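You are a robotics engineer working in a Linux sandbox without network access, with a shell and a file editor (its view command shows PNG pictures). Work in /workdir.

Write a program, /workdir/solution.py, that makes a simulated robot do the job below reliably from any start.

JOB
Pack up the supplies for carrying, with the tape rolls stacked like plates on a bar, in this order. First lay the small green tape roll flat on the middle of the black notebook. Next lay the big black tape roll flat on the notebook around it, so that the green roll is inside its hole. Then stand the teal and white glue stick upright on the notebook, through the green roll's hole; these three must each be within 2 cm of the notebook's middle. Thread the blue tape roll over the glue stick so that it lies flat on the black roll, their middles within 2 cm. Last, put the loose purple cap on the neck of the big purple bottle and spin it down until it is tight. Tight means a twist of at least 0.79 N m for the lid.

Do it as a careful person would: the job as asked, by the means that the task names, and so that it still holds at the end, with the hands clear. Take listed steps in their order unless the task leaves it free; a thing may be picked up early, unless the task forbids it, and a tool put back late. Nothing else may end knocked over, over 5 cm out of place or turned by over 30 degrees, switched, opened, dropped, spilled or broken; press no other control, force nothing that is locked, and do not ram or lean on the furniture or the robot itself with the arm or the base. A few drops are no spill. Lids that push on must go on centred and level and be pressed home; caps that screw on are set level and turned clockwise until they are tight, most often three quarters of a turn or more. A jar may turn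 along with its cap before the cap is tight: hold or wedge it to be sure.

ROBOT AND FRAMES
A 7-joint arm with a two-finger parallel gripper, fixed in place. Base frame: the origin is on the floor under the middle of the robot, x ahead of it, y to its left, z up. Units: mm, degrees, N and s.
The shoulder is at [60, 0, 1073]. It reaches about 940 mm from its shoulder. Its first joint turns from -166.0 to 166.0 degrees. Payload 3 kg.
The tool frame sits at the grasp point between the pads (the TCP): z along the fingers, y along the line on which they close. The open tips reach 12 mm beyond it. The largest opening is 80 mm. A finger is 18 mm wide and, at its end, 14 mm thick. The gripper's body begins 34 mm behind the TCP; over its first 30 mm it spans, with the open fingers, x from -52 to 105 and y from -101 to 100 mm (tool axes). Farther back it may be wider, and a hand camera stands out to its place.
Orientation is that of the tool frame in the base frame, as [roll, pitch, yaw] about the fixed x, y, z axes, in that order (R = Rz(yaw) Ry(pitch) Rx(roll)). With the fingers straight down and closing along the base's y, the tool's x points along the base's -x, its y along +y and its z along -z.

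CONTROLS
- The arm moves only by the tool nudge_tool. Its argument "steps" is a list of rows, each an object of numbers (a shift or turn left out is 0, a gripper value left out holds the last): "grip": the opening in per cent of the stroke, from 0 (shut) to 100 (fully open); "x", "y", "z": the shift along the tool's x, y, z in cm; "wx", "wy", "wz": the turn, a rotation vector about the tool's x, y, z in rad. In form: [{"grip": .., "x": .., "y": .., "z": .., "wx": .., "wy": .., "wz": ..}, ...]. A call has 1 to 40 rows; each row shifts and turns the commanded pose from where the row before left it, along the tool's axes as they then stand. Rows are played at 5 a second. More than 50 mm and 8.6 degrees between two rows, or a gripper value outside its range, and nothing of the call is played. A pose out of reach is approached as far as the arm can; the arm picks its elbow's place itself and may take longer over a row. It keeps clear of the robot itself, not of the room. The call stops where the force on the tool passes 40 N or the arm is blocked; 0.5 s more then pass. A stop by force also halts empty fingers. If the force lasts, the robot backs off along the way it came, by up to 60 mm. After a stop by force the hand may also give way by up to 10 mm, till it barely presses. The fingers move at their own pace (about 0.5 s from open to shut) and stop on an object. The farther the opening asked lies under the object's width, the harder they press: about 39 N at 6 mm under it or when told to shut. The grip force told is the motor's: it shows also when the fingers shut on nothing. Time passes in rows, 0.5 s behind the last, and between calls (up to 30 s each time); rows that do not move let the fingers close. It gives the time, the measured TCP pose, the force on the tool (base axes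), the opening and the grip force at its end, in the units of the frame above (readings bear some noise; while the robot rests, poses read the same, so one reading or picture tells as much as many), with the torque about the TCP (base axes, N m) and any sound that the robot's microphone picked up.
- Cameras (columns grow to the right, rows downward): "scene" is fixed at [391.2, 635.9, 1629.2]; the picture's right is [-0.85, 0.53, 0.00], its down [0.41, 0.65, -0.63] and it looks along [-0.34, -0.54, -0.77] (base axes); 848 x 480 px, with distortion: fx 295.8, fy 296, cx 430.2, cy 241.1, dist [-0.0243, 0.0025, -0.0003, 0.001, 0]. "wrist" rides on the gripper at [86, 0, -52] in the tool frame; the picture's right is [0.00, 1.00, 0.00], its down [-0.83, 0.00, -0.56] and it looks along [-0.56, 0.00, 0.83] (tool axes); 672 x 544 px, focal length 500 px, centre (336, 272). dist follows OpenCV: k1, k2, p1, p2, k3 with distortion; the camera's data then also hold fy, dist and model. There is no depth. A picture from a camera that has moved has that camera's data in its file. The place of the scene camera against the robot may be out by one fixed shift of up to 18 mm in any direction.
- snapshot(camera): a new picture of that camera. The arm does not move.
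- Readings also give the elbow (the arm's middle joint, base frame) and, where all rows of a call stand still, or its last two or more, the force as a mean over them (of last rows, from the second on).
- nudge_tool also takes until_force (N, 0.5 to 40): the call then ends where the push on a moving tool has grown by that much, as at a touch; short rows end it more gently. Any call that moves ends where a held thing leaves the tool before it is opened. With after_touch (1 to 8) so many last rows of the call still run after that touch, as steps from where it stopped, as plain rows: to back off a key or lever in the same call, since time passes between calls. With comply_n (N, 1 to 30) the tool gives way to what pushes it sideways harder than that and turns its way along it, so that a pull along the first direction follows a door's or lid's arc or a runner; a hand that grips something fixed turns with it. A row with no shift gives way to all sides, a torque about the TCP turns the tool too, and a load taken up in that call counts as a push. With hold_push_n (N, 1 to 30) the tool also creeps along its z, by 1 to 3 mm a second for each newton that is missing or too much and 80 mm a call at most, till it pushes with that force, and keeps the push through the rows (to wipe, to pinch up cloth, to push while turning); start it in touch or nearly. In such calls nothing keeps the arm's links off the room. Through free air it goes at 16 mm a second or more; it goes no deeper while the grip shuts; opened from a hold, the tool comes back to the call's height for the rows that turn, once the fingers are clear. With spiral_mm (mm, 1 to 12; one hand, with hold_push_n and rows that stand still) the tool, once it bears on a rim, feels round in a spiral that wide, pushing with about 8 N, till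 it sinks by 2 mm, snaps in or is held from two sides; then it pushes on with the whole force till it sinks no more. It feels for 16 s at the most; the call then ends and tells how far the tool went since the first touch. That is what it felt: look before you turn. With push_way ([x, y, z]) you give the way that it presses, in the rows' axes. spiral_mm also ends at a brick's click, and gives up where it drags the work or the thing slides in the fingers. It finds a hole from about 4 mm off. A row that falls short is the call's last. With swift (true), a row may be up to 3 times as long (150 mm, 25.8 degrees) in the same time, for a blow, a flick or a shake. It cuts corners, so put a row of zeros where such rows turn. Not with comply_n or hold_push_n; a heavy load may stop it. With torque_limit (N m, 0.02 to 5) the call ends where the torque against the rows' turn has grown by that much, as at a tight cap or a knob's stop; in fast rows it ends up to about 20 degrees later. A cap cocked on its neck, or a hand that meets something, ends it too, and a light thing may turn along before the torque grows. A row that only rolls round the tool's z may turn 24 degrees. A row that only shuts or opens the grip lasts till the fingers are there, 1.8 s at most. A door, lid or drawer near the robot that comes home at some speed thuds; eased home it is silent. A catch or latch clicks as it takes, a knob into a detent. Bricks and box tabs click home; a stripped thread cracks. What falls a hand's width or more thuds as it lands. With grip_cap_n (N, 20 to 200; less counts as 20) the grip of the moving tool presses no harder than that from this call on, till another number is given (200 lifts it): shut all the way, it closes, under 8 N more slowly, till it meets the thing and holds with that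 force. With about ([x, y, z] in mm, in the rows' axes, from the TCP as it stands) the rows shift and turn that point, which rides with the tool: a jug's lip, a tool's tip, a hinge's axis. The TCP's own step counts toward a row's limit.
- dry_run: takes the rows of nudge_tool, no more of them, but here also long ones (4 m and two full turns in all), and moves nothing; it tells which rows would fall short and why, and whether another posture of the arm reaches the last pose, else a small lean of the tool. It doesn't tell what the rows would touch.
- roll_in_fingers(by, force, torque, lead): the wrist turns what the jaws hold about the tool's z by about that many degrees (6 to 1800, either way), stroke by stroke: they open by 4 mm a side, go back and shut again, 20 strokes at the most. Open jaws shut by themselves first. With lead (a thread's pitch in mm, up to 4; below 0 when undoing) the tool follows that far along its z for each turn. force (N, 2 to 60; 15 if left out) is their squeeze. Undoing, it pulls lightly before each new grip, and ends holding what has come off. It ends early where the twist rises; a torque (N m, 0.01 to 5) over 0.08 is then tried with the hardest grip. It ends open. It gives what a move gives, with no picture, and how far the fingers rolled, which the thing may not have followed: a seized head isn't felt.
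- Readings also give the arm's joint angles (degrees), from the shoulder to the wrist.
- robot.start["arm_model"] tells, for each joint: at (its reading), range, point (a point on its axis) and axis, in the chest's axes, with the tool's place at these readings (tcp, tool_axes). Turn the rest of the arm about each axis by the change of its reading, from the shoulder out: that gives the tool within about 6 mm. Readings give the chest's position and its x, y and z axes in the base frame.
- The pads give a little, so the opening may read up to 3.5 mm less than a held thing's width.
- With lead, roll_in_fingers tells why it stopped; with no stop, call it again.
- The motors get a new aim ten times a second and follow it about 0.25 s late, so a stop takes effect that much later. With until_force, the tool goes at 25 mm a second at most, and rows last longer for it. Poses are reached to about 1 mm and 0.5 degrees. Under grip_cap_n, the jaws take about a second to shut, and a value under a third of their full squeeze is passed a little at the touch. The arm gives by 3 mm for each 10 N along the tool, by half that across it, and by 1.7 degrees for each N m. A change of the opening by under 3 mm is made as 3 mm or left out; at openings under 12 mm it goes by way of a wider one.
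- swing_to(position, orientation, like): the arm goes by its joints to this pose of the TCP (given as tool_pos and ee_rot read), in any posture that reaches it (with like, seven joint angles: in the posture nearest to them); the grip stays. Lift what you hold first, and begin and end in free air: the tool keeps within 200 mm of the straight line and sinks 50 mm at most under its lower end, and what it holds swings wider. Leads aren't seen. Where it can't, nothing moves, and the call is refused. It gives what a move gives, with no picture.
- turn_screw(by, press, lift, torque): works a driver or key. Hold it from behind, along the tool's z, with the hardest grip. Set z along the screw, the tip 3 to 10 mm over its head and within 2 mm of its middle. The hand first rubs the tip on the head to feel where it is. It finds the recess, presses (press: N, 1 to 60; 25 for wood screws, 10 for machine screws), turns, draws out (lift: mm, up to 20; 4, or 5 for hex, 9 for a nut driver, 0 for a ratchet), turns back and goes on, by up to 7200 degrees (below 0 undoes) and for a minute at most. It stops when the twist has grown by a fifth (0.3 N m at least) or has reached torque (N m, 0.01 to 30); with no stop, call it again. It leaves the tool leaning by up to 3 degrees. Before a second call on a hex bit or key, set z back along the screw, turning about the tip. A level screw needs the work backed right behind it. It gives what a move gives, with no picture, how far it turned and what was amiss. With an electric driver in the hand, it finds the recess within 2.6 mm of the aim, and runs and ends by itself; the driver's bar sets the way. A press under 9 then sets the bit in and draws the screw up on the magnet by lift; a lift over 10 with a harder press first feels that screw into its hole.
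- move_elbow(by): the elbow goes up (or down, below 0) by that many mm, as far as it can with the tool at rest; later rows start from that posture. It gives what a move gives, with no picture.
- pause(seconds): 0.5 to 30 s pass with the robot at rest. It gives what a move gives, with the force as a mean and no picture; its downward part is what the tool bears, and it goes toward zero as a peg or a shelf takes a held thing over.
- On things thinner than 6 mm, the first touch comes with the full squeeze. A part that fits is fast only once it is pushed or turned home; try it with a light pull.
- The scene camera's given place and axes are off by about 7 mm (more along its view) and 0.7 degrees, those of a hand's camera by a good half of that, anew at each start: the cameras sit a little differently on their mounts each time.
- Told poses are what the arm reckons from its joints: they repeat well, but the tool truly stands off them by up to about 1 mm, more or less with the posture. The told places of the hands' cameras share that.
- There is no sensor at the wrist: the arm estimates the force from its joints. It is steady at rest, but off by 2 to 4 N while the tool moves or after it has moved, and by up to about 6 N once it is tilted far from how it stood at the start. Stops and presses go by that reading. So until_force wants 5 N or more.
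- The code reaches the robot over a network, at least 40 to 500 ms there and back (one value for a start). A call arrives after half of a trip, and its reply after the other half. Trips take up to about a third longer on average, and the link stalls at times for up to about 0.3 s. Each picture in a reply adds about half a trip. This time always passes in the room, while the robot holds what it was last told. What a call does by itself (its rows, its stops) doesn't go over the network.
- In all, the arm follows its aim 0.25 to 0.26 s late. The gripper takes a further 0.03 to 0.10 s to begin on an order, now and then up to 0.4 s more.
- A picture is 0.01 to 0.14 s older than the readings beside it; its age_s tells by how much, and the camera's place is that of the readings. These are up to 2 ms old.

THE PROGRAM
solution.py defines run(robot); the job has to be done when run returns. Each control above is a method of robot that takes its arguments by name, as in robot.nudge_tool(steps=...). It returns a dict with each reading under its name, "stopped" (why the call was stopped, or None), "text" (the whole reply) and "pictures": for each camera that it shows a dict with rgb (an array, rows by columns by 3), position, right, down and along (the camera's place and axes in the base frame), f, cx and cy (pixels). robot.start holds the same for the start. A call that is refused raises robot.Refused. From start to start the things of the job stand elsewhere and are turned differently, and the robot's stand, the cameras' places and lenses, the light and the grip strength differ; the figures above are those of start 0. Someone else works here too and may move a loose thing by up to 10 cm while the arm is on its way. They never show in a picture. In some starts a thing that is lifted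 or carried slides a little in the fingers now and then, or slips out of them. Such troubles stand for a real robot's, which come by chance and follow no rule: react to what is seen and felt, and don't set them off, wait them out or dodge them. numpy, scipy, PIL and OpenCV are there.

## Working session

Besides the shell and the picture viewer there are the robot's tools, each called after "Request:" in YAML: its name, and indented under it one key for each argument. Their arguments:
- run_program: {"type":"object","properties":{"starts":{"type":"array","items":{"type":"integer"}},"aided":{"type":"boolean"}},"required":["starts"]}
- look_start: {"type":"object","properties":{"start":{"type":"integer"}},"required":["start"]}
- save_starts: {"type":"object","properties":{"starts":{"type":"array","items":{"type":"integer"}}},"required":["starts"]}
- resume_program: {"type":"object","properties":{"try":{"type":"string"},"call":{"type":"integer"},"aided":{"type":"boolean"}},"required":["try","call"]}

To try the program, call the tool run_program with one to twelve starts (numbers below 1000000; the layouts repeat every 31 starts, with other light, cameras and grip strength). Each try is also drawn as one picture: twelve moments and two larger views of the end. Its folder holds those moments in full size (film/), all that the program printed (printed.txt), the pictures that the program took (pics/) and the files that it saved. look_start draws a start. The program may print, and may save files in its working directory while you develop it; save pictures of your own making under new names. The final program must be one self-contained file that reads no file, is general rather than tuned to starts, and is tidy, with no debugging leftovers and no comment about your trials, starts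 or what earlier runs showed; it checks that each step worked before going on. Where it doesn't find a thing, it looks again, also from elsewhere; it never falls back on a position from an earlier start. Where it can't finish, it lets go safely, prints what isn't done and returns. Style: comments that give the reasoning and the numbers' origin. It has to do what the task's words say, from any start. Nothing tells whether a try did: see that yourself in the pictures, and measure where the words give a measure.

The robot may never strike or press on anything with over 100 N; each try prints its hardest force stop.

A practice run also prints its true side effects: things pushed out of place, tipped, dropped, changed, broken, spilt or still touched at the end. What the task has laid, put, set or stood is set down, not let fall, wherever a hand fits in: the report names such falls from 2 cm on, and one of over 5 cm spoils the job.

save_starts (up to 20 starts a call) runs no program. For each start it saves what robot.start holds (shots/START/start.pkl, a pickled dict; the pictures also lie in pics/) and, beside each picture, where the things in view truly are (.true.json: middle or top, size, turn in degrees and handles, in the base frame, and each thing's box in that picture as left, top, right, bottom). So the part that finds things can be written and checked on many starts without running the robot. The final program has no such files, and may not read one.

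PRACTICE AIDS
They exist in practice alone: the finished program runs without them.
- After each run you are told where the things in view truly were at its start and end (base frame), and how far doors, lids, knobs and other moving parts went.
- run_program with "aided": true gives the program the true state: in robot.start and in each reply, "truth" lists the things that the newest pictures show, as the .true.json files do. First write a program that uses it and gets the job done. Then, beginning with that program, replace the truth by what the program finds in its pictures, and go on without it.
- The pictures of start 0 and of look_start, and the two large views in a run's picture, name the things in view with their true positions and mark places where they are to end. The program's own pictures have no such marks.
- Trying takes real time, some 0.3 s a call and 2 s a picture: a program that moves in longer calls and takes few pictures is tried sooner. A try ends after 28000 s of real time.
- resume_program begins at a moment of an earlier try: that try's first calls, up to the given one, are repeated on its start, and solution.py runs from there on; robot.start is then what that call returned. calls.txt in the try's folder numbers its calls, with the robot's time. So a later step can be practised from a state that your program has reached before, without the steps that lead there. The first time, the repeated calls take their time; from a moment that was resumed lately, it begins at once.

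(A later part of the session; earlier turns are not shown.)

```bash
cd /workdir; cat src/p1_motion.py
```

```text
"""Stacks the tape rolls and the glue stick on the notebook, then screws the cap onto the bottle.

The hand camera surveys the counter, and measures each thing again just before it is taken or built on. A thing
is lowered until it is felt to stand, and looked at afterwards; whatever has slipped, toppled or been moved is
found again and set right. Units are mm, degrees, N and N m, in the base frame unless said otherwise.
"""
import collections
import contextlib
import copy

import cv2
import numpy as np
from scipy import ndimage
from scipy.interpolate import interp1d
from scipy.sparse.csgraph import dijkstra
from scipy.spatial import ConvexHull, KDTree
from scipy.spatial.transform import Rotation

UP = np.array([0.0, 0.0, 1.0])
DOWN = np.diag([-1.0, 1.0, -1.0])       # tool axes with the fingers down and the camera facing ahead
SHOULDER = np.array([60.0, 0.0, 1073.0])
UPPER_ARM, FOREARM = 326.6, 392.8       # shoulder-elbow and elbow-wrist, from the arm model
WRIST_BACK, WRIST_ASIDE = 207.0, 88.0   # the wrist's centre lies so far behind and beside the TCP
REACH = UPPER_ARM + FOREARM - 14        # a fully stretched arm tracks and feels badly
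SPIN_RANGE = (-100.0, 185.0)            # joint 7 allows -119 to 209; near its ends the elbow swings out
TIP = 12.0                              # the fingertips reach this far beyond the TCP
STROKE = 80.0
MARGIN = 15.0                           # mm kept from everything on the way


class Trouble(Exception):
    """A step did not work out; the caller looks again and retries, or gives up."""


# Moving

def turn(vector_deg):
    return Rotation.from_rotvec(np.asarray(vector_deg, float), degrees=True).as_matrix()


def unit(v):
    return v / np.maximum(np.linalg.norm(v, axis=-1, keepdims=True), 1e-9)


def heading(deg):
    return np.array([np.cos(np.radians(deg)), np.sin(np.radians(deg)), 0.0])


def azimuth(p):
    p = np.asarray(p, float)
    return np.degrees(np.arctan2(p[..., 1] - SHOULDER[1], p[..., 0] - SHOULDER[0]))


def wrap(deg, middle=0.0, period=360.0):
    return (deg - middle + period / 2) % period - period / 2 + middle


def flat_distance(a, b):
    return float(np.hypot(a[0] - b[0], a[1] - b[1]))


# A pose is [x, y, z, spin, roll, pitch]. Spin is the hand's yaw counted from the direction in which
# the arm reaches, so it is what joint 7 has to do, and straight lines between poses keep that joint in
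# its range. Roll and pitch tilt the hand in its own yawed frame: while they stay, a held thing stays level.

def axes_of(q):
    q = np.asarray(q, float)
    yaw = (azimuth(q) + q[..., 3])[..., None] * UP
    tilt = np.stack([q[..., 4], q[..., 5], np.zeros_like(q[..., 4])], -1)
    return turn(yaw) @ turn(tilt) @ DOWN


def pose_of(p, axes):
    quaternion = Rotation.from_matrix(axes @ DOWN).as_quat()
    yaw = np.degrees(2 * np.arctan2(quaternion[..., 2:3], quaternion[..., 3:]))
    tilt = Rotation.from_matrix(turn(-yaw * UP) @ axes @ DOWN).as_rotvec(degrees=True)
    return np.concatenate([p, wrap(yaw - azimuth(p)[..., None], np.mean(SPIN_RANGE)), tilt[..., :2]], -1)


def raised(q, dz):
    return q + np.array([0, 0, dz, 0, 0, 0.0])


def sample_path(corners, step, angle=6.0):
    """Poses along straight lines between the corners, at most `step` mm and `angle` degrees apart."""
    poses = [corners[0]]
    for a, b in zip(corners, corners[1:]):
        swing = abs(azimuth(b) - azimuth(a) + b[3] - a[3]) + np.linalg.norm(b[4:] - a[4:])
        count = max(1, int(np.ceil(max(np.linalg.norm(b[:3] - a[:3]) / step, swing / angle))))
        poses += [a + (b - a) * (i + 1) / count for i in range(count)]
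    return np.array(poses)


def hand_balls(opening):
    """Balls (x, y, z, radius; tool axes) that cover the hand's underside and ends, its camera and its fingers."""
    body = [(x, y, -47, 13) for x in (-39, -19, 0, 20) for y in np.linspace(-88, 88, 10)]
    body += [(x, y, -75, 20) for x in (-12, 12) for y in (-82, 82)]
    camera = [(x, y, -47, 13) for x in (45, 70, 93) for y in (-13, 13)] + [(83, 0, -72, 22)]
    fingers = [(0, side * (opening / 2 + half), z, max(half, 10))
               for side in (-1, 1) for z, half in ((2, 7), (-20, 13))]
    return np.array(body + camera + fingers, float)


def arm_balls(poses, axes):
    """Balls over wrist and forearm with the elbow up, and how far the wrist is from the shoulder."""
    along = axes[:, :, 2]
    flange = poses[:, :3] - WRIST_BACK * along
    out = unit((flange - SHOULDER) * [1, 1, 0])
    out = unit(out - along * np.sum(out * along, 1, keepdims=True))
    wrist = flange - WRIST_ASIDE * out
    span = np.linalg.norm(wrist - SHOULDER, axis=1, keepdims=True)
    line = (wrist - SHOULDER) / span
    run = (UPPER_ARM ** 2 - FOREARM ** 2 + span ** 2) / (2 * span)
    elbow = SHOULDER + run * line + np.sqrt(np.maximum(UPPER_ARM ** 2 - run ** 2, 0)) * unit(UP - line * line[:, 2:])
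    back, left = unit(elbow - wrist), np.cross(out, along)
    # The forearm passes the wrist on its left side, and so stands out farther there.
    parts = [(flange + 125 * along, 52), (flange + 70 * along, 58), (flange, 60), (wrist, 62),
             (wrist + 70 * left, 62), (wrist + 80 * left + 75 * back, 45), (wrist + 60 * left + 150 * back, 50),
             (wrist + 230 * back, 65), (wrist + 310 * back, 70)]
    balls = np.stack([np.column_stack([centre, np.full(len(poses), radius)]) for centre, radius in parts], 1)
    return balls, span[:, 0]


def clearance(poses, tool_balls, posts):
    """For each pose, the least gap between arm, hand and load and the obstacles; it shrinks near the arm's limits too.

    Obstacles are upright posts (x, y, radius, top) that stand on the counter."""
    if len(poses) > 100:   # in parts, to spare memory
        return np.concatenate([clearance(part, tool_balls, posts) for part in np.array_split(poses, len(poses) // 50)])
    axes = axes_of(poses)
    arm, span = arm_balls(poses, axes)
    centres = poses[:, None, :3] + np.einsum('nij,kj->nki', axes, tool_balls[:, :3])
    centres = np.concatenate([centres, arm[:, :, :3]], 1)
    radii = np.concatenate([tool_balls[:, 3], arm[0, :, 3]])
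    gap = np.full(len(poses), 100.0)
    posts = posts[posts[:, 3] > (centres[:, :, 2] - radii).min() - 60]
    if len(posts):
        aside = np.hypot(centres[:, :, None, 0] - posts[:, 0], centres[:, :, None, 1] - posts[:, 1]) - posts[:, 2]
        above = centres[:, :, None, 2] - posts[:, 3]
        apart = np.hypot(np.maximum(aside, 0), np.maximum(above, 0)) + np.minimum(np.maximum(aside, above), 0)
        gap = np.minimum(gap, (apart - radii[:, None]).min((1, 2)))
    room = np.hypot(poses[:, 0] - SHOULDER[0], poses[:, 1] - SHOULDER[1]) - 270   # nearer, the arm folds up
    return np.minimum(gap, MARGIN + 3 * np.minimum(REACH - span, room))


def plan(start, goal, tool_balls, posts, toll):
    """The corners of a short and low way between two poses; `toll` prices each mm by where it lies.

    Random poses near the straight way make a road map, whose edges are checked in full only as they are needed."""
    dice = np.random.default_rng(0)
    for count, spread in ((120, 1.0), (300, 2.0)):
        nodes = start + np.clip(dice.uniform(-0.4, 1.4, (count, 1)), 0, 1) * (goal - start)
        nodes += spread * dice.uniform(0, 1, (count, 1)) * dice.normal(size=(count, 6)) * [110, 110, 0, 70, 0, 8]
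        nodes[:, 2] += spread * 220 * dice.uniform(0, 1, count) ** 2
        nodes[:, 3] = np.clip(nodes[:, 3], *SPIN_RANGE)
        nodes = np.vstack([raised(end, dz) for end in (start, goal) for dz in (25, 60, 110, 170, 240)] + [nodes])
        nodes = np.vstack([start, goal, nodes[clearance(nodes, tool_balls, posts) >= MARGIN]])
        # An end that lies close to something may be left or reached, but never by coming closer still.
        needed = np.minimum(clearance(nodes, tool_balls, posts), MARGIN) - 1
        lengths = np.linalg.norm((nodes[:, None] - nodes) * [1, 1, 1, 1.5, 3, 3], axis=2)
        linked = lengths <= np.sort(lengths, 1)[:, min(20, len(nodes) - 1), None]
        linked[:12] = True   # the ends and the poses above them
        first, second = np.nonzero(np.triu(linked | linked.T, 1))
        free = clearance((nodes[first] + nodes[second]) / 2, tool_balls, posts) >= np.minimum(needed[first], needed[second])
        first, second = first[free], second[free]
        price = np.mean([toll(poses) for poses in np.linspace(nodes[first], nodes[second], 8)], 0)
        costs = np.full(lengths.shape, np.inf)
        costs[first, second] = 30 + lengths[first, second] * price
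        costs, checked = np.minimum(costs, costs.T), set()
        while (before := dijkstra(costs, indices=0, return_predecessors=True)[1])[1] >= 0:
            way = [1]
            while way[0] != 0:
                way.insert(0, before[way[0]])
            for i, j in set(zip(way, way[1:])) - checked:
                checked.add((i, j))
                gaps = clearance(sample_path([nodes[i], nodes[j]], 15, 8), tool_balls, posts)
                if gaps.min() < min(needed[i], needed[j]):
                    costs[i, j] = costs[j, i] = np.inf
            if np.isfinite(costs[way[:-1], way[1:]]).all():
                return nodes[way[1:]]
    raise Trouble('there is no free way for the arm')


class Arm:
    """The robot's controls, with the commanded pose kept track of: every call's rows start from that."""

    def __init__(self, robot):
        self.robot = robot
        self.reading = robot.start
        self.aim = self.measured()

    def measured(self):
        axes = Rotation.from_euler('xyz', self.reading['ee_rot'], degrees=True).as_matrix()
        return pose_of(np.array(self.reading['tool_pos'], float), axes)

    @property
    def width(self):
        return self.reading['width']

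    def play(self, rows, **options):
        """Plays rows; tells whether they all ran, unstopped and within reach."""
        self.reading = self.robot.nudge_tool(steps=rows, **options)
        if self.reading['stopped'] or any(key.startswith('out of reach') for key in self.reading):
            self.aim = self.measured()
            return False
        return True

    def move(self, *corners, step=40.0, **options):
        """Goes through the given poses; tells whether it got there."""
        poses = sample_path([self.aim, *corners], step)
        axes = axes_of(poses)
        shifts = np.einsum('nji,nj->ni', axes[:-1], np.diff(poses[:, :3], axis=0)) / 10
        turns = Rotation.from_matrix(axes[:-1].transpose(0, 2, 1) @ axes[1:]).as_rotvec()
        rows = [dict(zip(('x', 'y', 'z', 'wx', 'wy', 'wz'), map(float, [*s, *t]))) for s, t in zip(shifts, turns)]
        if not all(self.play(rows[first:first + 40], **options) for first in range(0, len(rows), 40)):
            return False
        self.aim = poses[-1]
        return True

    def grip(self, opening):
        self.play([{'grip': 100 * min(opening, STROKE) / STROKE}])

    def swing(self, pose):
        """Goes by the joints, into the posture with the elbow straight up; for free air only."""
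        angles = Rotation.from_matrix(axes_of(pose)).as_euler('xyz', degrees=True)
        like = [float(azimuth(pose)), -10, 0, 95, 0, 90, float(-pose[3])]
        try:
            self.reading = self.robot.swing_to(position=pose[:3].tolist(), orientation=angles.tolist(), like=like)
            self.aim = self.measured()
        except self.robot.Refused:   # rows go as far as the arm can
            self.move(pose)

    def raise_elbow(self):
        """The elbow lags sideways in wide moves, whereas the planning counts on it being up."""
        if abs(np.cross(heading(azimuth(self.aim)), np.array(self.reading['elbow']) - SHOULDER)[2]) > 45:
            self.reading = self.robot.move_elbow(by=120)
```

```bash
cd /workdir; cat src/p2_vision.py
```

```text
# Seeing. Everything is found with the hand camera by laying a model's outline over the picture.
# A place is a 4 x 4 matrix: a thing's axes (z along its own axis) and its middle.

def place_of(centre, axes=np.eye(3)):
    centre, axes = np.asarray(centre, float), np.asarray(axes, float)
    place = np.zeros(np.broadcast_shapes(centre.shape[:-1], axes.shape[:-2]) + (4, 4))
    place[..., :3, :3], place[..., :3, 3], place[..., 3, 3] = axes, centre, 1
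    return place


def tool_place(q):
    return place_of(np.asarray(q)[..., :3], axes_of(q))


def apply(place, points):
    return points @ np.swapaxes(place[..., :3, :3], -1, -2) + place[..., None, :3, 3]


def tilt_of(place):
    return float(np.degrees(np.arccos(np.clip(place[2, 2], -1, 1))))


def squared(place, across):
    """The same place of a round thing, turned about the thing's own axis till its y points the way `across`."""
    x = unit(np.cross(across, place[:3, 2]))
    return place_of(place[:3, 3], np.column_stack([x, np.cross(place[:3, 2], x), place[:3, 2]]))


# The hand camera's right, down and viewing axes and its place in the tool frame, as specified.
MOUNT = place_of([86.3, 0, -52.3], np.array([[0, 1, 0], [-0.8264, 0, -0.5631], [-0.5631, 0, 0.8264]]).T)


def ramp(x, none, full):
    return np.clip((x - none) / (full - none), 0, 1)


# Colours are told by r = log(R/G) and b = log(B/G), which shade and exposure leave alone. Under the room's
# warm light (r, b) is about: wood (0.4, -0.5), grey and white (0.15, -0.1), green tape (-0.35, -0.55),
# teal (-0.5, -0.05), blue tape (-0.2, 0.45), purple (0.5, 0.6). Each ramp lies between two of these.
COLOURS = {
    'green': lambda r, b, v: ramp(r, 0.22, -0.1) * ramp(b, -0.18, -0.36),
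    'teal': lambda r, b, v: ramp(r, 0.0, -0.3) * ramp(b, -0.42, -0.25) * ramp(b, 0.25, 0.12),
    'blue': lambda r, b, v: ramp(b - r, -0.1, 0.4) * ramp(b, 0.0, 0.2),
    'purple': lambda r, b, v: ramp(b, -0.1, 0.3) * ramp(r, 0.05, 0.25),
    'grey': lambda r, b, v: ramp(r - b, 0.62, 0.36) * ramp(r - b, -0.15, 0.0) * ramp(abs(r + b), 0.5, 0.3),
    'black': lambda r, b, v: COLOURS['grey'](r, b, v) * ramp(v, 190, 120),
    'white': lambda r, b, v: COLOURS['grey'](r, b, v) * ramp(v, 80, 130),
    'dark': lambda r, b, v: -np.log(v) / 0.6,   # an edge counts fully where one side is 1.8 times as bright
    'warm': lambda r, b, v: r - b,
    'wood': lambda r, b, v: ramp(r - b, 0.4, 0.6) * ramp(r, 0.15, 0.25) * ramp(r, 0.8, 0.65) * ramp(v, 45, 65),
}


class View:
    """A picture of the hand camera, with the hand and its load blanked out."""

    def __init__(self, picture, mount_error=np.zeros(3), hand=()):
        told = place_of(picture['position'], np.array([picture[k] for k in ('right', 'down', 'along')]).T)
        self.tool = told @ np.linalg.inv(MOUNT)
        self.camera = self.tool @ place_of(mount_error) @ MOUNT
        self.focal, self.middle = picture['f'], np.array([picture['cx'], picture['cy']]) - 0.5
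        smooth = cv2.GaussianBlur(picture['rgb'].astype(np.float32), (0, 0), 0.8) + 6   # 6 tames grain in the dark
        red, green, blue = cv2.split(smooth)
        self.channels = np.log(red / green), np.log(blue / green), red
        self.maps = {}
        self.free = np.ones(red.shape, np.float32)
        self.free = self.without([apply(self.tool, corners) for corners in hand]).free

    def pixels(self, local):
        return (local[..., :2] * (self.focal / np.maximum(local[..., 2:], 1)) + self.middle).astype(np.float32)

    def without(self, solids):
        """The same view with the given solids, each the hull of some points, blanked out as well."""
        view = copy.copy(self)
        view.free = self.free.copy()
        for corners in solids:
            local = apply(np.linalg.inv(self.camera), corners)
            if local[:, 2].max() > 1:
                cv2.fillConvexPoly(view.free, cv2.convexHull(np.clip(self.pixels(local), -2e4, 2e4).astype(np.int32)), 0)
        return view

    def sample(self, colour, pixels):
        if colour != 'free' and colour not in self.maps:
            self.maps[colour] = COLOURS[colour](*self.channels).astype(np.float32)
        return np.vstack([cv2.remap(self.maps.get(colour, self.free), part, None, cv2.INTER_LINEAR)
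                          for part in np.array_split(pixels, len(pixels) // 30000 + 1)])

    def at(self, colour, points):
        return self.sample(colour, self.pixels(apply(np.linalg.inv(self.camera), points)))


def finger_corners(opening):
    """Boxes round the fingertips and the thicker fingers behind them, with 1 mm to spare."""
    return [np.array([(x, side * (opening / 2 + y), z) for x in (-half, half) for y in (-1, thick) for z in span])
            for side in (-1, 1) for half, thick, span in ((10.5, 15, (-7, 10.5)), (12, 27, (-30, -6)))]


class Shape:
    """A thing's edges and faces, in its own axes.

    An edge point has the thing's colour on its inner side and something else on its outer side. It shows
    when just one of the two surfaces that meet there faces the camera."""

    def __init__(self, colour, radius, height, hole=0.0):
        self.colour, self.radius, self.height, self.hole = colour, radius, height, hole
        self.edges = []
        self.faces = np.zeros((0, 3))   # points that must show the thing's colour

    def edge(self, colour, points, outward, first, second=np.zeros(3)):
        self.edges.append((colour, *(np.broadcast_to(v, points.shape) for v in (points, outward, first, second))))
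        return self

    def wall(self, colour, rim, outward, top=None, bottom=None, sides=(), slant=0):
        """The outline of an upright wall: the far part of its top, the near part of its foot, its flanks.

        With `slant`, the ends are probed aslant, so that they also tell when the thing lies on its side."""
        for z, end in ((top, UP), (bottom, -UP)):
            if z is not None:
                self.edge(colour, rim + z * UP, unit(outward + slant * end), outward, end)
        for z in sides:
            self.edge(colour, rim + z * UP, outward, outward + np.roll(outward, 1, 0), outward + np.roll(outward, -1, 0))
        return self

    def showing(self, *points):
        self.faces = np.vstack(points)
        return self

    def half_height(self, tilt):
        return self.height / 2 * abs(np.cos(np.radians(tilt))) + self.radius * np.sin(np.radians(tilt))


def circle(count):
    return np.array([heading(a) for a in np.arange(count) * 360 / count])


def rounded_box(length, width, corner, per_side):
    """Points round a rectangle with rounded corners, and the outward directions there."""
    points, outward = [], []
    half = np.array([length / 2 - corner, width / 2 - corner, 0])
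    for way in (0, 90, 180, 270):
        ends = [half * np.sign(heading(way + a)) for a in (-45, 45)]
        bend = [heading(way + a) for a in (15, 30, 45, 60, 75) if corner > 10]
        points += [p + corner * heading(way) for p in np.linspace(*ends, per_side + 2)[1:-1]]
        points += [ends[1] + corner * w for w in bend]
        outward += [heading(way)] * per_side + bend
    return np.array(points), np.array(outward)


def roll_shape(colour, radius, height, hole):
    """A roll of tape; the pale card core, 3 mm thick round the hole, is its clearest mark."""
    ring, top, core = circle(48), height / 2 * UP, hole + 3.1
    shape = Shape(colour, radius, height, hole).showing(circle(16) * (radius + core) / 2 + top)
    shape.edge(colour, ring * core + top, -ring, UP).edge('dark', ring * core + top, -ring, UP)
    if colour == 'black':   # its glossy flank mirrors the counter, so only its top has an outline
        return shape.edge(colour, ring * (radius - 0.3) + top, ring, UP)
    return shape.wall(colour, ring * (radius - 0.3), ring, height / 2, -height / 2)


def make_shapes():
    """The things of the job, as measured. Outlines are where the colour ends, a little inside glossy flanks."""
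    ring = circle(36)
    glue = Shape('teal', 12.5, 97).showing(np.outer([36, 42, 46], UP), circle(6) * 7 + 44 * UP)
    glue.wall('teal', ring * 11.8, ring, 47.2, slant=0.8).wall('teal', ring * 11.3, ring, sides=np.linspace(16, 42, 5))
    glue.edge('teal', ring * 12 + 12.6 * UP, -UP, ring)
    glue.wall('white', ring * 11.8, ring, bottom=-48.5, slant=0.8)
    glue.wall('white', ring * 12.3, ring, sides=np.linspace(-42, 6, 6))
    cap = Shape('purple', 29, 40).showing(circle(8) * 22, circle(8) * 22 + 18 * UP)
    cap.wall('purple', ring * 28.2, ring, 18.8, -20, np.linspace(-16, 14, 5), 0.8)
    notebook = Shape('black', 130, 13).showing(rounded_box(120, 180, 10, 3)[0], rounded_box(50, 80, 10, 2)[0])
    notebook.wall('black', *rounded_box(148, 207, 0, 16), 6.5, -6.5)
    # The bottle's origin is the middle of its foot; the mouth is a shape of its own, on the same axis.
    bottle = Shape('purple', 85, 0).showing(np.outer(np.arange(150, 240, 10), UP))
    bottle.wall('purple', *rounded_box(160, 90, 28, 5), bottom=2, sides=(30, 60, 90, 120))
    mouth = Shape('purple', 26, 0).showing(circle(12) * 22 - 20 * UP).edge('dark', ring * 25.7, ring, UP)
    # In the hand, little of the black roll's top is in sight, and its flank stands out against the counter.
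    held_black = roll_shape('black', 57.5, 48, 38).wall('dark', circle(48) * 57.2, circle(48), None, -24, (-12, 0, 12))
    return {'green': roll_shape('green', 31, 19, 17.3), 'black': roll_shape('black', 57.5, 48, 38),
            'blue': roll_shape('blue', 56, 25, 38), 'glue': glue, 'cap': cap, 'notebook': notebook,
            'bottle': bottle, 'mouth': mouth, 'held black': held_black}


SHAPES = make_shapes()
MOUTH_HEIGHT = 252.5   # above the bottle's foot
# How much of an outline must be borne out. Teal is the glue stick's alone, but its white half is often in shade;
# the bottle has many purple curves that resemble its mouth.
GOOD_MATCH = collections.defaultdict(lambda: 0.48, glue=0.38, mouth=0.6)


def outline_match(view, shape, places, slack, need=0.6):
    """For each place, how well the outline fits to within `slack` mm (0 to 1), and the share of it in sight.

    Hidden parts count as misses only as far as less than the share `need` is in sight."""
    local = np.linalg.inv(view.camera) @ places
    eye = -np.einsum('nji,nj->ni', local[:, :3, :3], local[:, :3, 3])
    total, seen, due = np.zeros((3, len(places)))
    for colour, points, outward, first, second in shape.edges:
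        shows = (eye @ first.T > np.sum(points * first, 1)) != (eye @ second.T > np.sum(points * second, 1))
        used = shows.any(0)
        if not used.any():
            continue
        shows, centres = shows[:, used], apply(local, points[used])
        # Probes at mixed distances give the match a peak rather than a plateau.
        reach = np.maximum(slack * np.resize([0.5, 1.3, 0.9], used.sum()), 1.3 * centres[..., 2] / view.focal)
        step = reach[..., None] * (outward[used] @ local[:, :3, :3].transpose(0, 2, 1))
        inner, outer = view.pixels(centres - step), view.pixels(centres + step)
        free = shows & (view.sample('free', inner) + view.sample('free', outer) > 1.99)
        total += np.sum(free * np.clip(view.sample(colour, inner) - view.sample(colour, outer), -0.5, 1), 1)
        seen += free.sum(1)
        due += shows.sum(1)
    return total / np.maximum(seen, need * due + 1e-9), seen / np.maximum(due, 1)


def face_match(view, shape, places):
    pixels = view.pixels(apply(np.linalg.inv(view.camera) @ places, shape.faces))
    free = view.sample('free', pixels)
    return np.sum(free * view.sample(shape.colour, pixels), 1) / np.maximum(free.sum(1), 0.4 * len(shape.faces))


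def refine(view, shape, place, spread, slacks=(3, 1.6, 0.8), need=0.6, frame=np.eye(3), prior=0.0):
    """Improves a place by the cross-entropy method; gives it with its match.

    `spread` holds the first search's width for shifts (mm) and turns (degrees) in the axes of `frame`.
    With `prior`, moves that the picture does not ask for are avoided."""
    dice = np.random.default_rng(0)
    spread = np.asarray(spread, float)

    def moved(changes):
        shifts, turns = np.hsplit(changes * spread, 2)
        return place_of(place[:3, 3] + shifts @ frame.T, turn(turns @ frame.T) @ place[:3, :3])

    def match(changes, slack):
        return outline_match(view, shape, moved(changes), slack, need)[0]

    mean, scatter = np.zeros(6), np.eye(6)
    for slack in np.repeat(slacks, 4):
        changes = dice.multivariate_normal(mean, scatter, 200) * (spread > 0)
        best = changes[np.argsort(prior * np.sum(changes ** 2, 1) - match(changes, slack))[:24]]
        scatter = 0.8 * (best - mean).T @ (best - mean) / len(best) + 0.2 * scatter + 1e-5 * np.eye(6)
        mean = best.mean(0)
    return moved(mean[None])[0], float(match(mean[None], slacks[-1])[0])


def search(view, shape, level, yaws, tilt, around=None, within=1100.0, need=0.6):
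    """The best few places for a thing whose middle is at the height `level`, with their matches."""
    step, axes = max(3.0, shape.radius / 12), turn([0, tilt, 0])
    around = view.camera[:3, 3] if around is None else around
    span = np.arange(-within, within + 1, step)
    grid = np.stack(np.meshgrid(around[0] + span, around[1] + span, level), -1)[:, :, 0]
    # Only places near pixels of the thing's colour are worth a try.
    heart = axes @ shape.faces.mean(0)
    hits = (view.at(shape.colour, grid + heart[2] * UP) > 0.5) & (view.at('free', grid + heart[2] * UP) > 0.5)
    size = int(2 * np.linalg.norm(shape.faces @ axes.T - heart[2] * UP, axis=1).min() / step) + 3
    centres = grid[ndimage.maximum_filter(hits, size)]
    if not len(centres):
        return []
    places = np.concatenate([place_of(centres, turn(yaw * UP) @ axes) for yaw in yaws])
    places = places[face_match(view, shape, places) > 0.6]
    if not len(places):
        return []
    matches = np.concatenate([outline_match(view, shape, part, 1.2 * step, need)[0]
                              for part in np.array_split(places, len(places) // 4000 + 1)])
    found = []
    while len(found) < 3 and matches.max() > 0.25:
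        best = places[np.argmax(matches)]
        found.append((best, matches.max()))
        matches[np.linalg.norm(places[:, :2, 3] - best[:2, 3], axis=1) < shape.radius] = 0
    return found


def calibrate(pictures, opening):
    """The shift of the camera from its told place, in tool axes, from where the dark finger pads show.

    In the mean of several pictures the fingers stay sharp while the room blurs away."""
    view = View({**pictures[0], 'rgb': np.mean([p['rgb'] for p in pictures], 0)})
    pads = Shape('dark', 0, 0)
    for side in (-1, 1):
        back = np.linspace([9.4, side * (opening / 2 + 8.7), -6], [9.4, side * (opening / 2 + 8.7), 7], 18)
        tip = np.linspace([9.4, side * (opening / 2 + 2), 9.2], [9.4, side * (opening / 2 + 7.5), 9.2], 12)
        pads.edge('dark', back, [0, side, 0], [1, 0, 0]).edge('dark', tip, UP, [1, 0, 0])
    place, match = refine(view, pads, view.tool, [4, 4, 4, 0, 0, 0], (5, 2.5, 1, 0.4), 0.9, view.tool[:3, :3])
    return -(np.linalg.inv(view.tool) @ place)[:3, 3], match


class Dial:
    """Tells how the bottle is turned under the hand, from its outline in pictures taken at known spins."""

    def __init__(self, views):
        self.known, self.depths = list(views), np.array([self.depth(view) for view in views.values()])
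        self.spins = np.arange(min(views) - 6, max(views) + 6, 0.25)

    @staticmethod
    def depth(view):
        """How far each pixel lies inside the bottle's outline; the picture's last quarter shows only cap and fingers."""
        patches = ndimage.label(COLOURS['purple'](*view.channels)[:len(view.free) * 3 // 4] > 0.5)[0]
        inside = ndimage.binary_fill_holes(patches == 1 + np.argmax(np.bincount(patches.ravel(), minlength=2)[1:]))
        return ndimage.distance_transform_edt(inside) - ndimage.distance_transform_edt(~inside)

    def read(self, view):
        """The spin at which the bottle, as it stood at first, looked like this; good to about a degree."""
        depth = self.depth(view)
        rows, columns = np.nonzero(np.abs(depth) <= 1)
        misfits = interp1d(self.known, self.depths[:, rows, columns], axis=0, fill_value='extrapolate')(self.spins)
        # Hand and bottle give by a few mm. That shifts and scales the outline, and must not pass for a turn.
        down, right = np.array(np.gradient(cv2.GaussianBlur(depth, (0, 0), 2)))[:, rows, columns]
        gives, weights = np.column_stack([down, right, down * rows + right * columns]), np.ones(len(rows))
        for _ in range(5):   # parts of the outline that fit badly count ever less
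            rest = misfits - (misfits * weights) @ np.linalg.pinv(gives * weights[:, None]).T @ gives.T
            best = np.argmin(np.sum((rest * weights) ** 2, 1))
            weights = 1 / np.hypot(1, rest[best] / 1.5)
        return float(self.spins[best])
```

```bash
cd /workdir; cat src/p3_bench.py
```

```text
# The counter and the things on it

def stacked_height(*names):
    return sum(SHAPES[name].height for name in names)


# The heights above the counter at which a thing may rest.
SUPPORTS = (0, stacked_height('notebook'), stacked_height('notebook', 'green'), stacked_height('notebook', 'black'))
UNMOVED = ('notebook', 'mouth')   # these are never carried, so they stay flat on the counter
# The tilts at which a thing is sought: one that has fallen may lean on another, or lie on its side.
TILTS = {'green': (0, 25), 'black': (0, 25), 'blue': (0, 25), 'glue': (0, 30, 60, 90), 'cap': (0, 25, 90),
         'notebook': (0,), 'mouth': (0,)}
FLIP = place_of(np.zeros(3), DOWN)


def corners_of(name, place, spare):
    """Points whose hull covers a thing, with `spare` mm all round."""
    shape = SHAPES[name]
    if name == 'notebook':
        return apply(place, rounded_box(155 + 2 * spare, 210 + 2 * spare, 11, 0)[0])
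    if name == 'mouth':
        body = rounded_box(165 + 2 * spare, 92 + 2 * spare, 28, 2)[0] - MOUTH_HEIGHT * UP
        return apply(place, np.vstack([body, body + 200 * UP, circle(8) * (32 + spare) + 2 * spare * UP]))
    return apply(place, np.vstack([circle(16) * (shape.radius + spare) + end * (shape.height / 2 + spare) * UP
                                   for end in (-1, 1)]))


def parts_of(name, place):
    """A thing as convex parts: a roll is cut into sectors, so that its hole stays open."""
    shape = SHAPES[name]
    if not shape.hole:
        return [corners_of(name, place, 1)]
    return [apply(place, np.array([radius * heading(way + side) + end * shape.height / 2 * UP for side in (0, 20)
                                   for radius in (shape.hole, shape.radius) for end in (-1, 1)]))
            for way in range(0, 360, 20)]


def level_grid(step, level):
    """Points of a level plane over all that the arm can reach."""
    span = np.arange(-1100, 1100, step)
    return np.stack(np.meshgrid(SHOULDER[0] + span, SHOULDER[1] + span, level), -1)[:, :, 0]


def counter_height(views):
    """The height at which neighbouring pictures agree best on the grain of the wood."""
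    def agreement(level):
        grid, grains = level_grid(5.0, level), []
        for view in views:
            shade, wood = view.at('dark', grid), cv2.erode(view.at('wood', grid) * view.at('free', grid), np.ones((5, 5)))
            grains.append(np.clip(shade - cv2.GaussianBlur(shade, (0, 0), 1.5), -0.05, 0.05) * wood)
        return sum(np.sum(a * b) for a, b in zip(grains, grains[1:]))

    rough = max(np.arange(700, 1060, 10.0), key=agreement)   # from a low table up to the shoulder
    return float(max(rough + np.arange(-8, 9, 2), key=agreement))


class Bench:
    """What is known of the counter and of the things on it."""

    def __init__(self, views):
        self.level = counter_height(views)
        self.places = {}                  # where each thing was last seen; the bottle goes by its mouth
        self.clutter = np.zeros((0, 4))   # posts that cover all other standing things
        self.litter = np.zeros((0, 3))    # points on all other things, flat ones too
        grid = level_grid(10.0, self.level)
        # The varnished wood is far more orange than floor and walls.
        warmth = np.max([view.at('warm', grid) * (view.at('free', grid) > 0.99) for view in views], 0)
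        wood = warmth > np.percentile(warmth[warmth > 0], 90) - 0.3
        patches = ndimage.label(ndimage.binary_opening(wood, iterations=2))[0]
        largest = patches == 1 + np.argmax(np.bincount(patches.ravel())[1:])
        self.edge = ConvexHull(grid[largest][:, :2]).equations
        # The big rolls' known sizes tell their distance, and so the counter's height, to about 2 mm.
        levels = [self.level]
        for name in ('black', 'blue'):
            for view in views if self.find_afar(name, views) else ():
                place, match = refine(view, SHAPES[name], self.places[name], [6, 6, 8, 0, 0, 0], (5, 3, 1.6, 1), 0.9)
                levels += [place[2, 3] - SHAPES[name].height / 2] * (match >= GOOD_MATCH[name])
        self.level = float(np.median(levels))

    def overhang(self, points):
        """How far points lie beyond the counter's edge; below 0 over the counter."""
        return np.max(points[..., :2] @ self.edge[:, :2].T + self.edge[:, 2], -1)

    def resting_level(self, name, tilt=0):
        return self.level + (MOUTH_HEIGHT if name == 'mouth' else SHAPES[name].half_height(tilt))

    def toppled(self, name):
        return tilt_of(self.places[name]) > 35

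    def on_counter(self, name):
        return tilt_of(self.places[name]) < 6 and self.places[name][2, 3] < self.resting_level(name) + 7

    def candidates(self, name, view, tilts, supports, **where):
        """Rough places of a thing that rests at one of the tilts on one of the supports, the best first."""
        if name == 'cap' and 'mouth' in self.places:   # parts of the bottle can pass for the cap
            view = view.without([corners_of('mouth', self.places['mouth'], 0)])
        found = []
        for tilt in tilts:
            yaws = range(0, 360, 12 if tilt > 45 else 30) if tilt else range(0, 180, 10 if name == 'notebook' else 180)
            for support in supports:
                found += search(view, SHAPES[name], self.resting_level(name, tilt) + support, yaws, tilt, **where)
        return [place for place, _ in sorted(found, key=lambda pair: -pair[1]) if self.overhang(place[:3, 3]) < 0]

    def find_afar(self, name, views, tilts=(0,)):
        """Looks for a thing on the counter in wide views; tells whether it was there."""
        found = [refine(view, SHAPES[name], place, [4, 4, 0, 0, 0, 4 * (name == 'notebook' or tilt_of(place) > 0)], (4, 2.5))
                 for view in views for place in self.candidates(name, view, tilts, (0,))[:3]]
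        place, match = max(found, key=lambda pair: pair[1], default=(None, 0))
        if match >= GOOD_MATCH[name]:
            self.note(name, place, views)
        return match >= GOOD_MATCH[name]

    def unhidden(self, view, name, place):
        """The view without whatever stands before the named thing, if that is at the place."""
        eye, foot = view.camera[:3, 3], place[2, 3] - SHAPES[name].half_height(tilt_of(place))
        solids = [part for other in self.places if other != name for part in parts_of(other, self.places[other])]
        return view.without([part for part in solids if part[:, 2].max() > foot + 25
                             and flat_distance(part.mean(0), eye) < flat_distance(place[:3, 3], eye) + 10])

    def share_in_sight(self, name, view):
        return outline_match(self.unhidden(view, name, self.places[name]), SHAPES[name], self.places[name][None], 2)[1][0]

    def find_near(self, name, view):
        """Looks for a thing in a close view, where it should be and else round about; tells whether it was there."""
        shape, believed, oblong = SHAPES[name], self.places[name], name == 'notebook'
        # The notebook has a ragged spiral on one side, and is too large to be all in sight.
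        slacks, need = ((6, 4, 3), 0.3) if oblong else ((4, 2, 1), 0.45)

        def fit(place):
            level = place_of(place[:3, 3], turn(azimuth(place[:3, 0] + SHOULDER) * UP))
            clear = self.unhidden(view, name, place)
            best = refine(clear, shape, level, [4, 4, 2.5 * (not oblong), 0, 0, 2 * oblong], slacks, need)
            if name in UNMOVED or best[1] > 0.85:
                return best
            # Only a clearly better fit shows that the thing leans or lies. One that points at the camera shows
            # nothing: seen so, a thing without a hole is a mere disc, which fits the top of an upright one too.
            tilted, match = refine(clear, shape, place, [5, 5, 6, 7, 7, 0], (7, 5) + slacks, need, place[:3, :3])
            disc = not shape.hole and abs(unit(view.camera[:3, 3] - tilted[:3, 3]) @ tilted[:3, 2]) > 0.98
            return (tilted, match - 0.12) if match - 0.12 > best[1] and tilt_of(tilted) > 4 and not disc else best

        place, match = fit(believed)
        if match < GOOD_MATCH[name] + 0.15:
            others = self.candidates(name, view, TILTS[name], (0,) if name in UNMOVED else SUPPORTS,
                                     around=believed[:3, 3], within=300, need=need)
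            place, match = max([(place, match)] + [fit(other) for other in others[:4]], key=lambda pair: pair[1])
        if match < GOOD_MATCH[name]:
            return False
        tilt, ray = 90 * round(tilt_of(place) / 90), place[:3, 3] - view.camera[:3, 3]
        rise, former = (where[2, 3] - self.resting_level(name, tilt) for where in (place, believed))
        # Size tells distance, but poorly for a thin thing far off. Within that doubt, it rests where it did.
        doubt = max(7, 0.6 * np.linalg.norm(ray) / shape.radius)
        support = min(SUPPORTS, key=lambda height: abs(height - rise) - doubt * (abs(height - former) < 4))
        if abs(tilt_of(place) - tilt) < 4 and abs(rise - support) < doubt:
            # Against the wood a roll's outline is sharp enough to improve the counter's height. Everywhere
            # else the height of what a thing rests on is better known than its distance from the camera.
            self.level += rise / 2 * (support == 0 and shape.hole > 0)
            centre = place[:3, 3] + ray * (self.resting_level(name, tilt) + support - place[2, 3]) / ray[2]
            place = place_of(centre, place[:3, :3])
            place = refine(self.unhidden(view, name, place), shape, place, [2, 2, 0, 0, 0, 0], slacks[1:], need)[0]
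        self.note(name, place, [view])
        return True

    def tell_ends(self, view):
        """Finds which end of the cap is the open one; tells whether either faced the camera enough for that."""
        place = self.places['cap']
        facing = unit(view.camera[:3, 3] - place[:3, 3]) @ place[:3, 2]
        end = SHAPES['cap'].height / 2 * np.sign(facing) * UP
        inner, rim = (view.at('dark', apply(place, circle(24) * radius + end)[None]) for radius in (21, 27.5))
        # Inside, the open end is about half as bright as its rim, whereas the top is of one shade.
        if (np.percentile(inner, 70) - np.median(rim) > 0.7) == (facing > 0):
            self.places['cap'] = place @ FLIP
        return abs(facing) > 0.25

    def note(self, name, place, views):
        if name == 'cap' and name in self.places and place[:3, 2] @ self.places[name][:3, 2] < 0:
            place = place @ FLIP   # its outline is the same both ways up
        if name == 'mouth':
            # The round mouth tells nothing of how the bottle is turned; its body does.
            if name in self.places and flat_distance(place[:3, 3], self.places[name][:3, 3]) < 20:
                place = place_of(place[:3, 3], self.places[name][:3, :3])
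            else:
                feet = place_of(place[:3, 3] - MOUTH_HEIGHT * UP, turn(np.outer(range(0, 180, 4), UP)))
                matches = np.sum([np.prod(outline_match(view, SHAPES['bottle'], feet, 8), 0) for view in views], 0)
                place = place_of(place[:3, 3], feet[np.argmax(matches), :3, :3])
        self.places[name] = place

    def map_clutter(self, views):
        """Covers all other things with posts: a column is taken as filled for as long as no view sees wood through it."""
        views = [view.without([corners_of(name, place, 10) for name, place in self.places.items()]) for view in views]
        grid = level_grid(10.0, self.level)

        def sight(points):
            free = np.array([view.at('free', points) > 0.99 for view in views])
            return free, np.any(free & np.array([view.at('wood', points) > 0.5 for view in views]), 0)

        bare = ndimage.binary_erosion(sight(grid)[1]).astype(np.uint8)
        filled, top = self.overhang(grid) < -10, np.zeros(bare.shape)
        stands = np.zeros_like(filled)
        for height in range(10, 300, 10):
            points = grid + height * UP
            free, clear = sight(points)
            filled &= ~clear & (free.sum(0) >= 2)
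            top[filled] = height
            # A flat cloth fills columns too, but only a standing thing hides wood that another view sees.
            for view, sees in zip(views, free):
                eye = view.camera[:3, 3]
                behind = eye + (points - eye) * (eye[2] - self.level) / (eye[2] - self.level - height)
                cells = ((behind - grid[0, 0])[..., :2] / 10).astype(np.float32)
                stands |= filled & sees & (cv2.remap(bare, cells, None, cv2.INTER_NEAREST) > 0)
        tops = ndimage.maximum_filter(top * stands * (top >= 30), 2)[::2, ::2]
        spots = grid[::2, ::2][tops > 0] - 5
        self.clutter = np.column_stack([spots[:, :2], np.full(len(spots), 20), self.level + 10 + tops[tops > 0]])
        # Pens and the like are too low and thin for that, but flaw the wood at about the same spot in every view.
        fine = level_grid(5.0, self.level + 4)
        sees = np.array([view.at('free', fine) > 0.99 for view in views])
        flaws = ndimage.maximum_filter(sees & np.array([view.at('wood', fine) < 0.5 for view in views]), (1, 3, 3))
        self.litter = fine[np.all(flaws | ~sees, 0) & (sees.sum(0) >= 2) & (self.overhang(fine) < -10)]

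    def room(self, points, held):
        """How far points lie, seen from above, from anything that a fall of the held thing could knock about."""
        loose = [corners_of(name, place, 0) for name, place in self.places.items() if name not in (held, *UNMOVED)]
        return KDTree(np.vstack([self.litter, *loose])[:, :2]).query(points[:, :2])[0]

    def posts(self, skip=(), floor=True):
        """All obstacles as posts. The floor is as high as the notebook, which also covers pens and the like."""
        posts = [(0, 0, 5000, self.level + stacked_height('notebook'))] if floor else []
        for name, place in self.places.items():
            if name == 'mouth':
                # The body is 165 x 92 mm and ends 17 mm under the mouth; the collar stands 31 mm over it.
                body = apply(place, np.array([[x, 0, -17] for x in (-38, 0, 38)]))
                posts += [(*point[:2], 48, point[2]) for point in body]
                posts += [(*place[:2, 3], 32, place[2, 3] + 31)] * (name not in skip)
            elif name == 'notebook':   # only its rim can be in the way of a finger that reaches down beside it
                edge, outward = rounded_box(155, 210, 11, 8)
                rim = apply(place, edge - 12 * outward + 6.5 * UP)
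                posts += [(*point[:2], 16, point[2]) for point in rim] * (not floor and name not in skip)
            elif name not in skip:
                points = corners_of(name, place, 0)
                posts.append((*place[:2, 3], np.linalg.norm(points[:, :2] - place[:2, 3], axis=1).max(), points[:, 2].max()))
        return np.vstack([np.reshape(posts, (-1, 4)), self.clutter])
```

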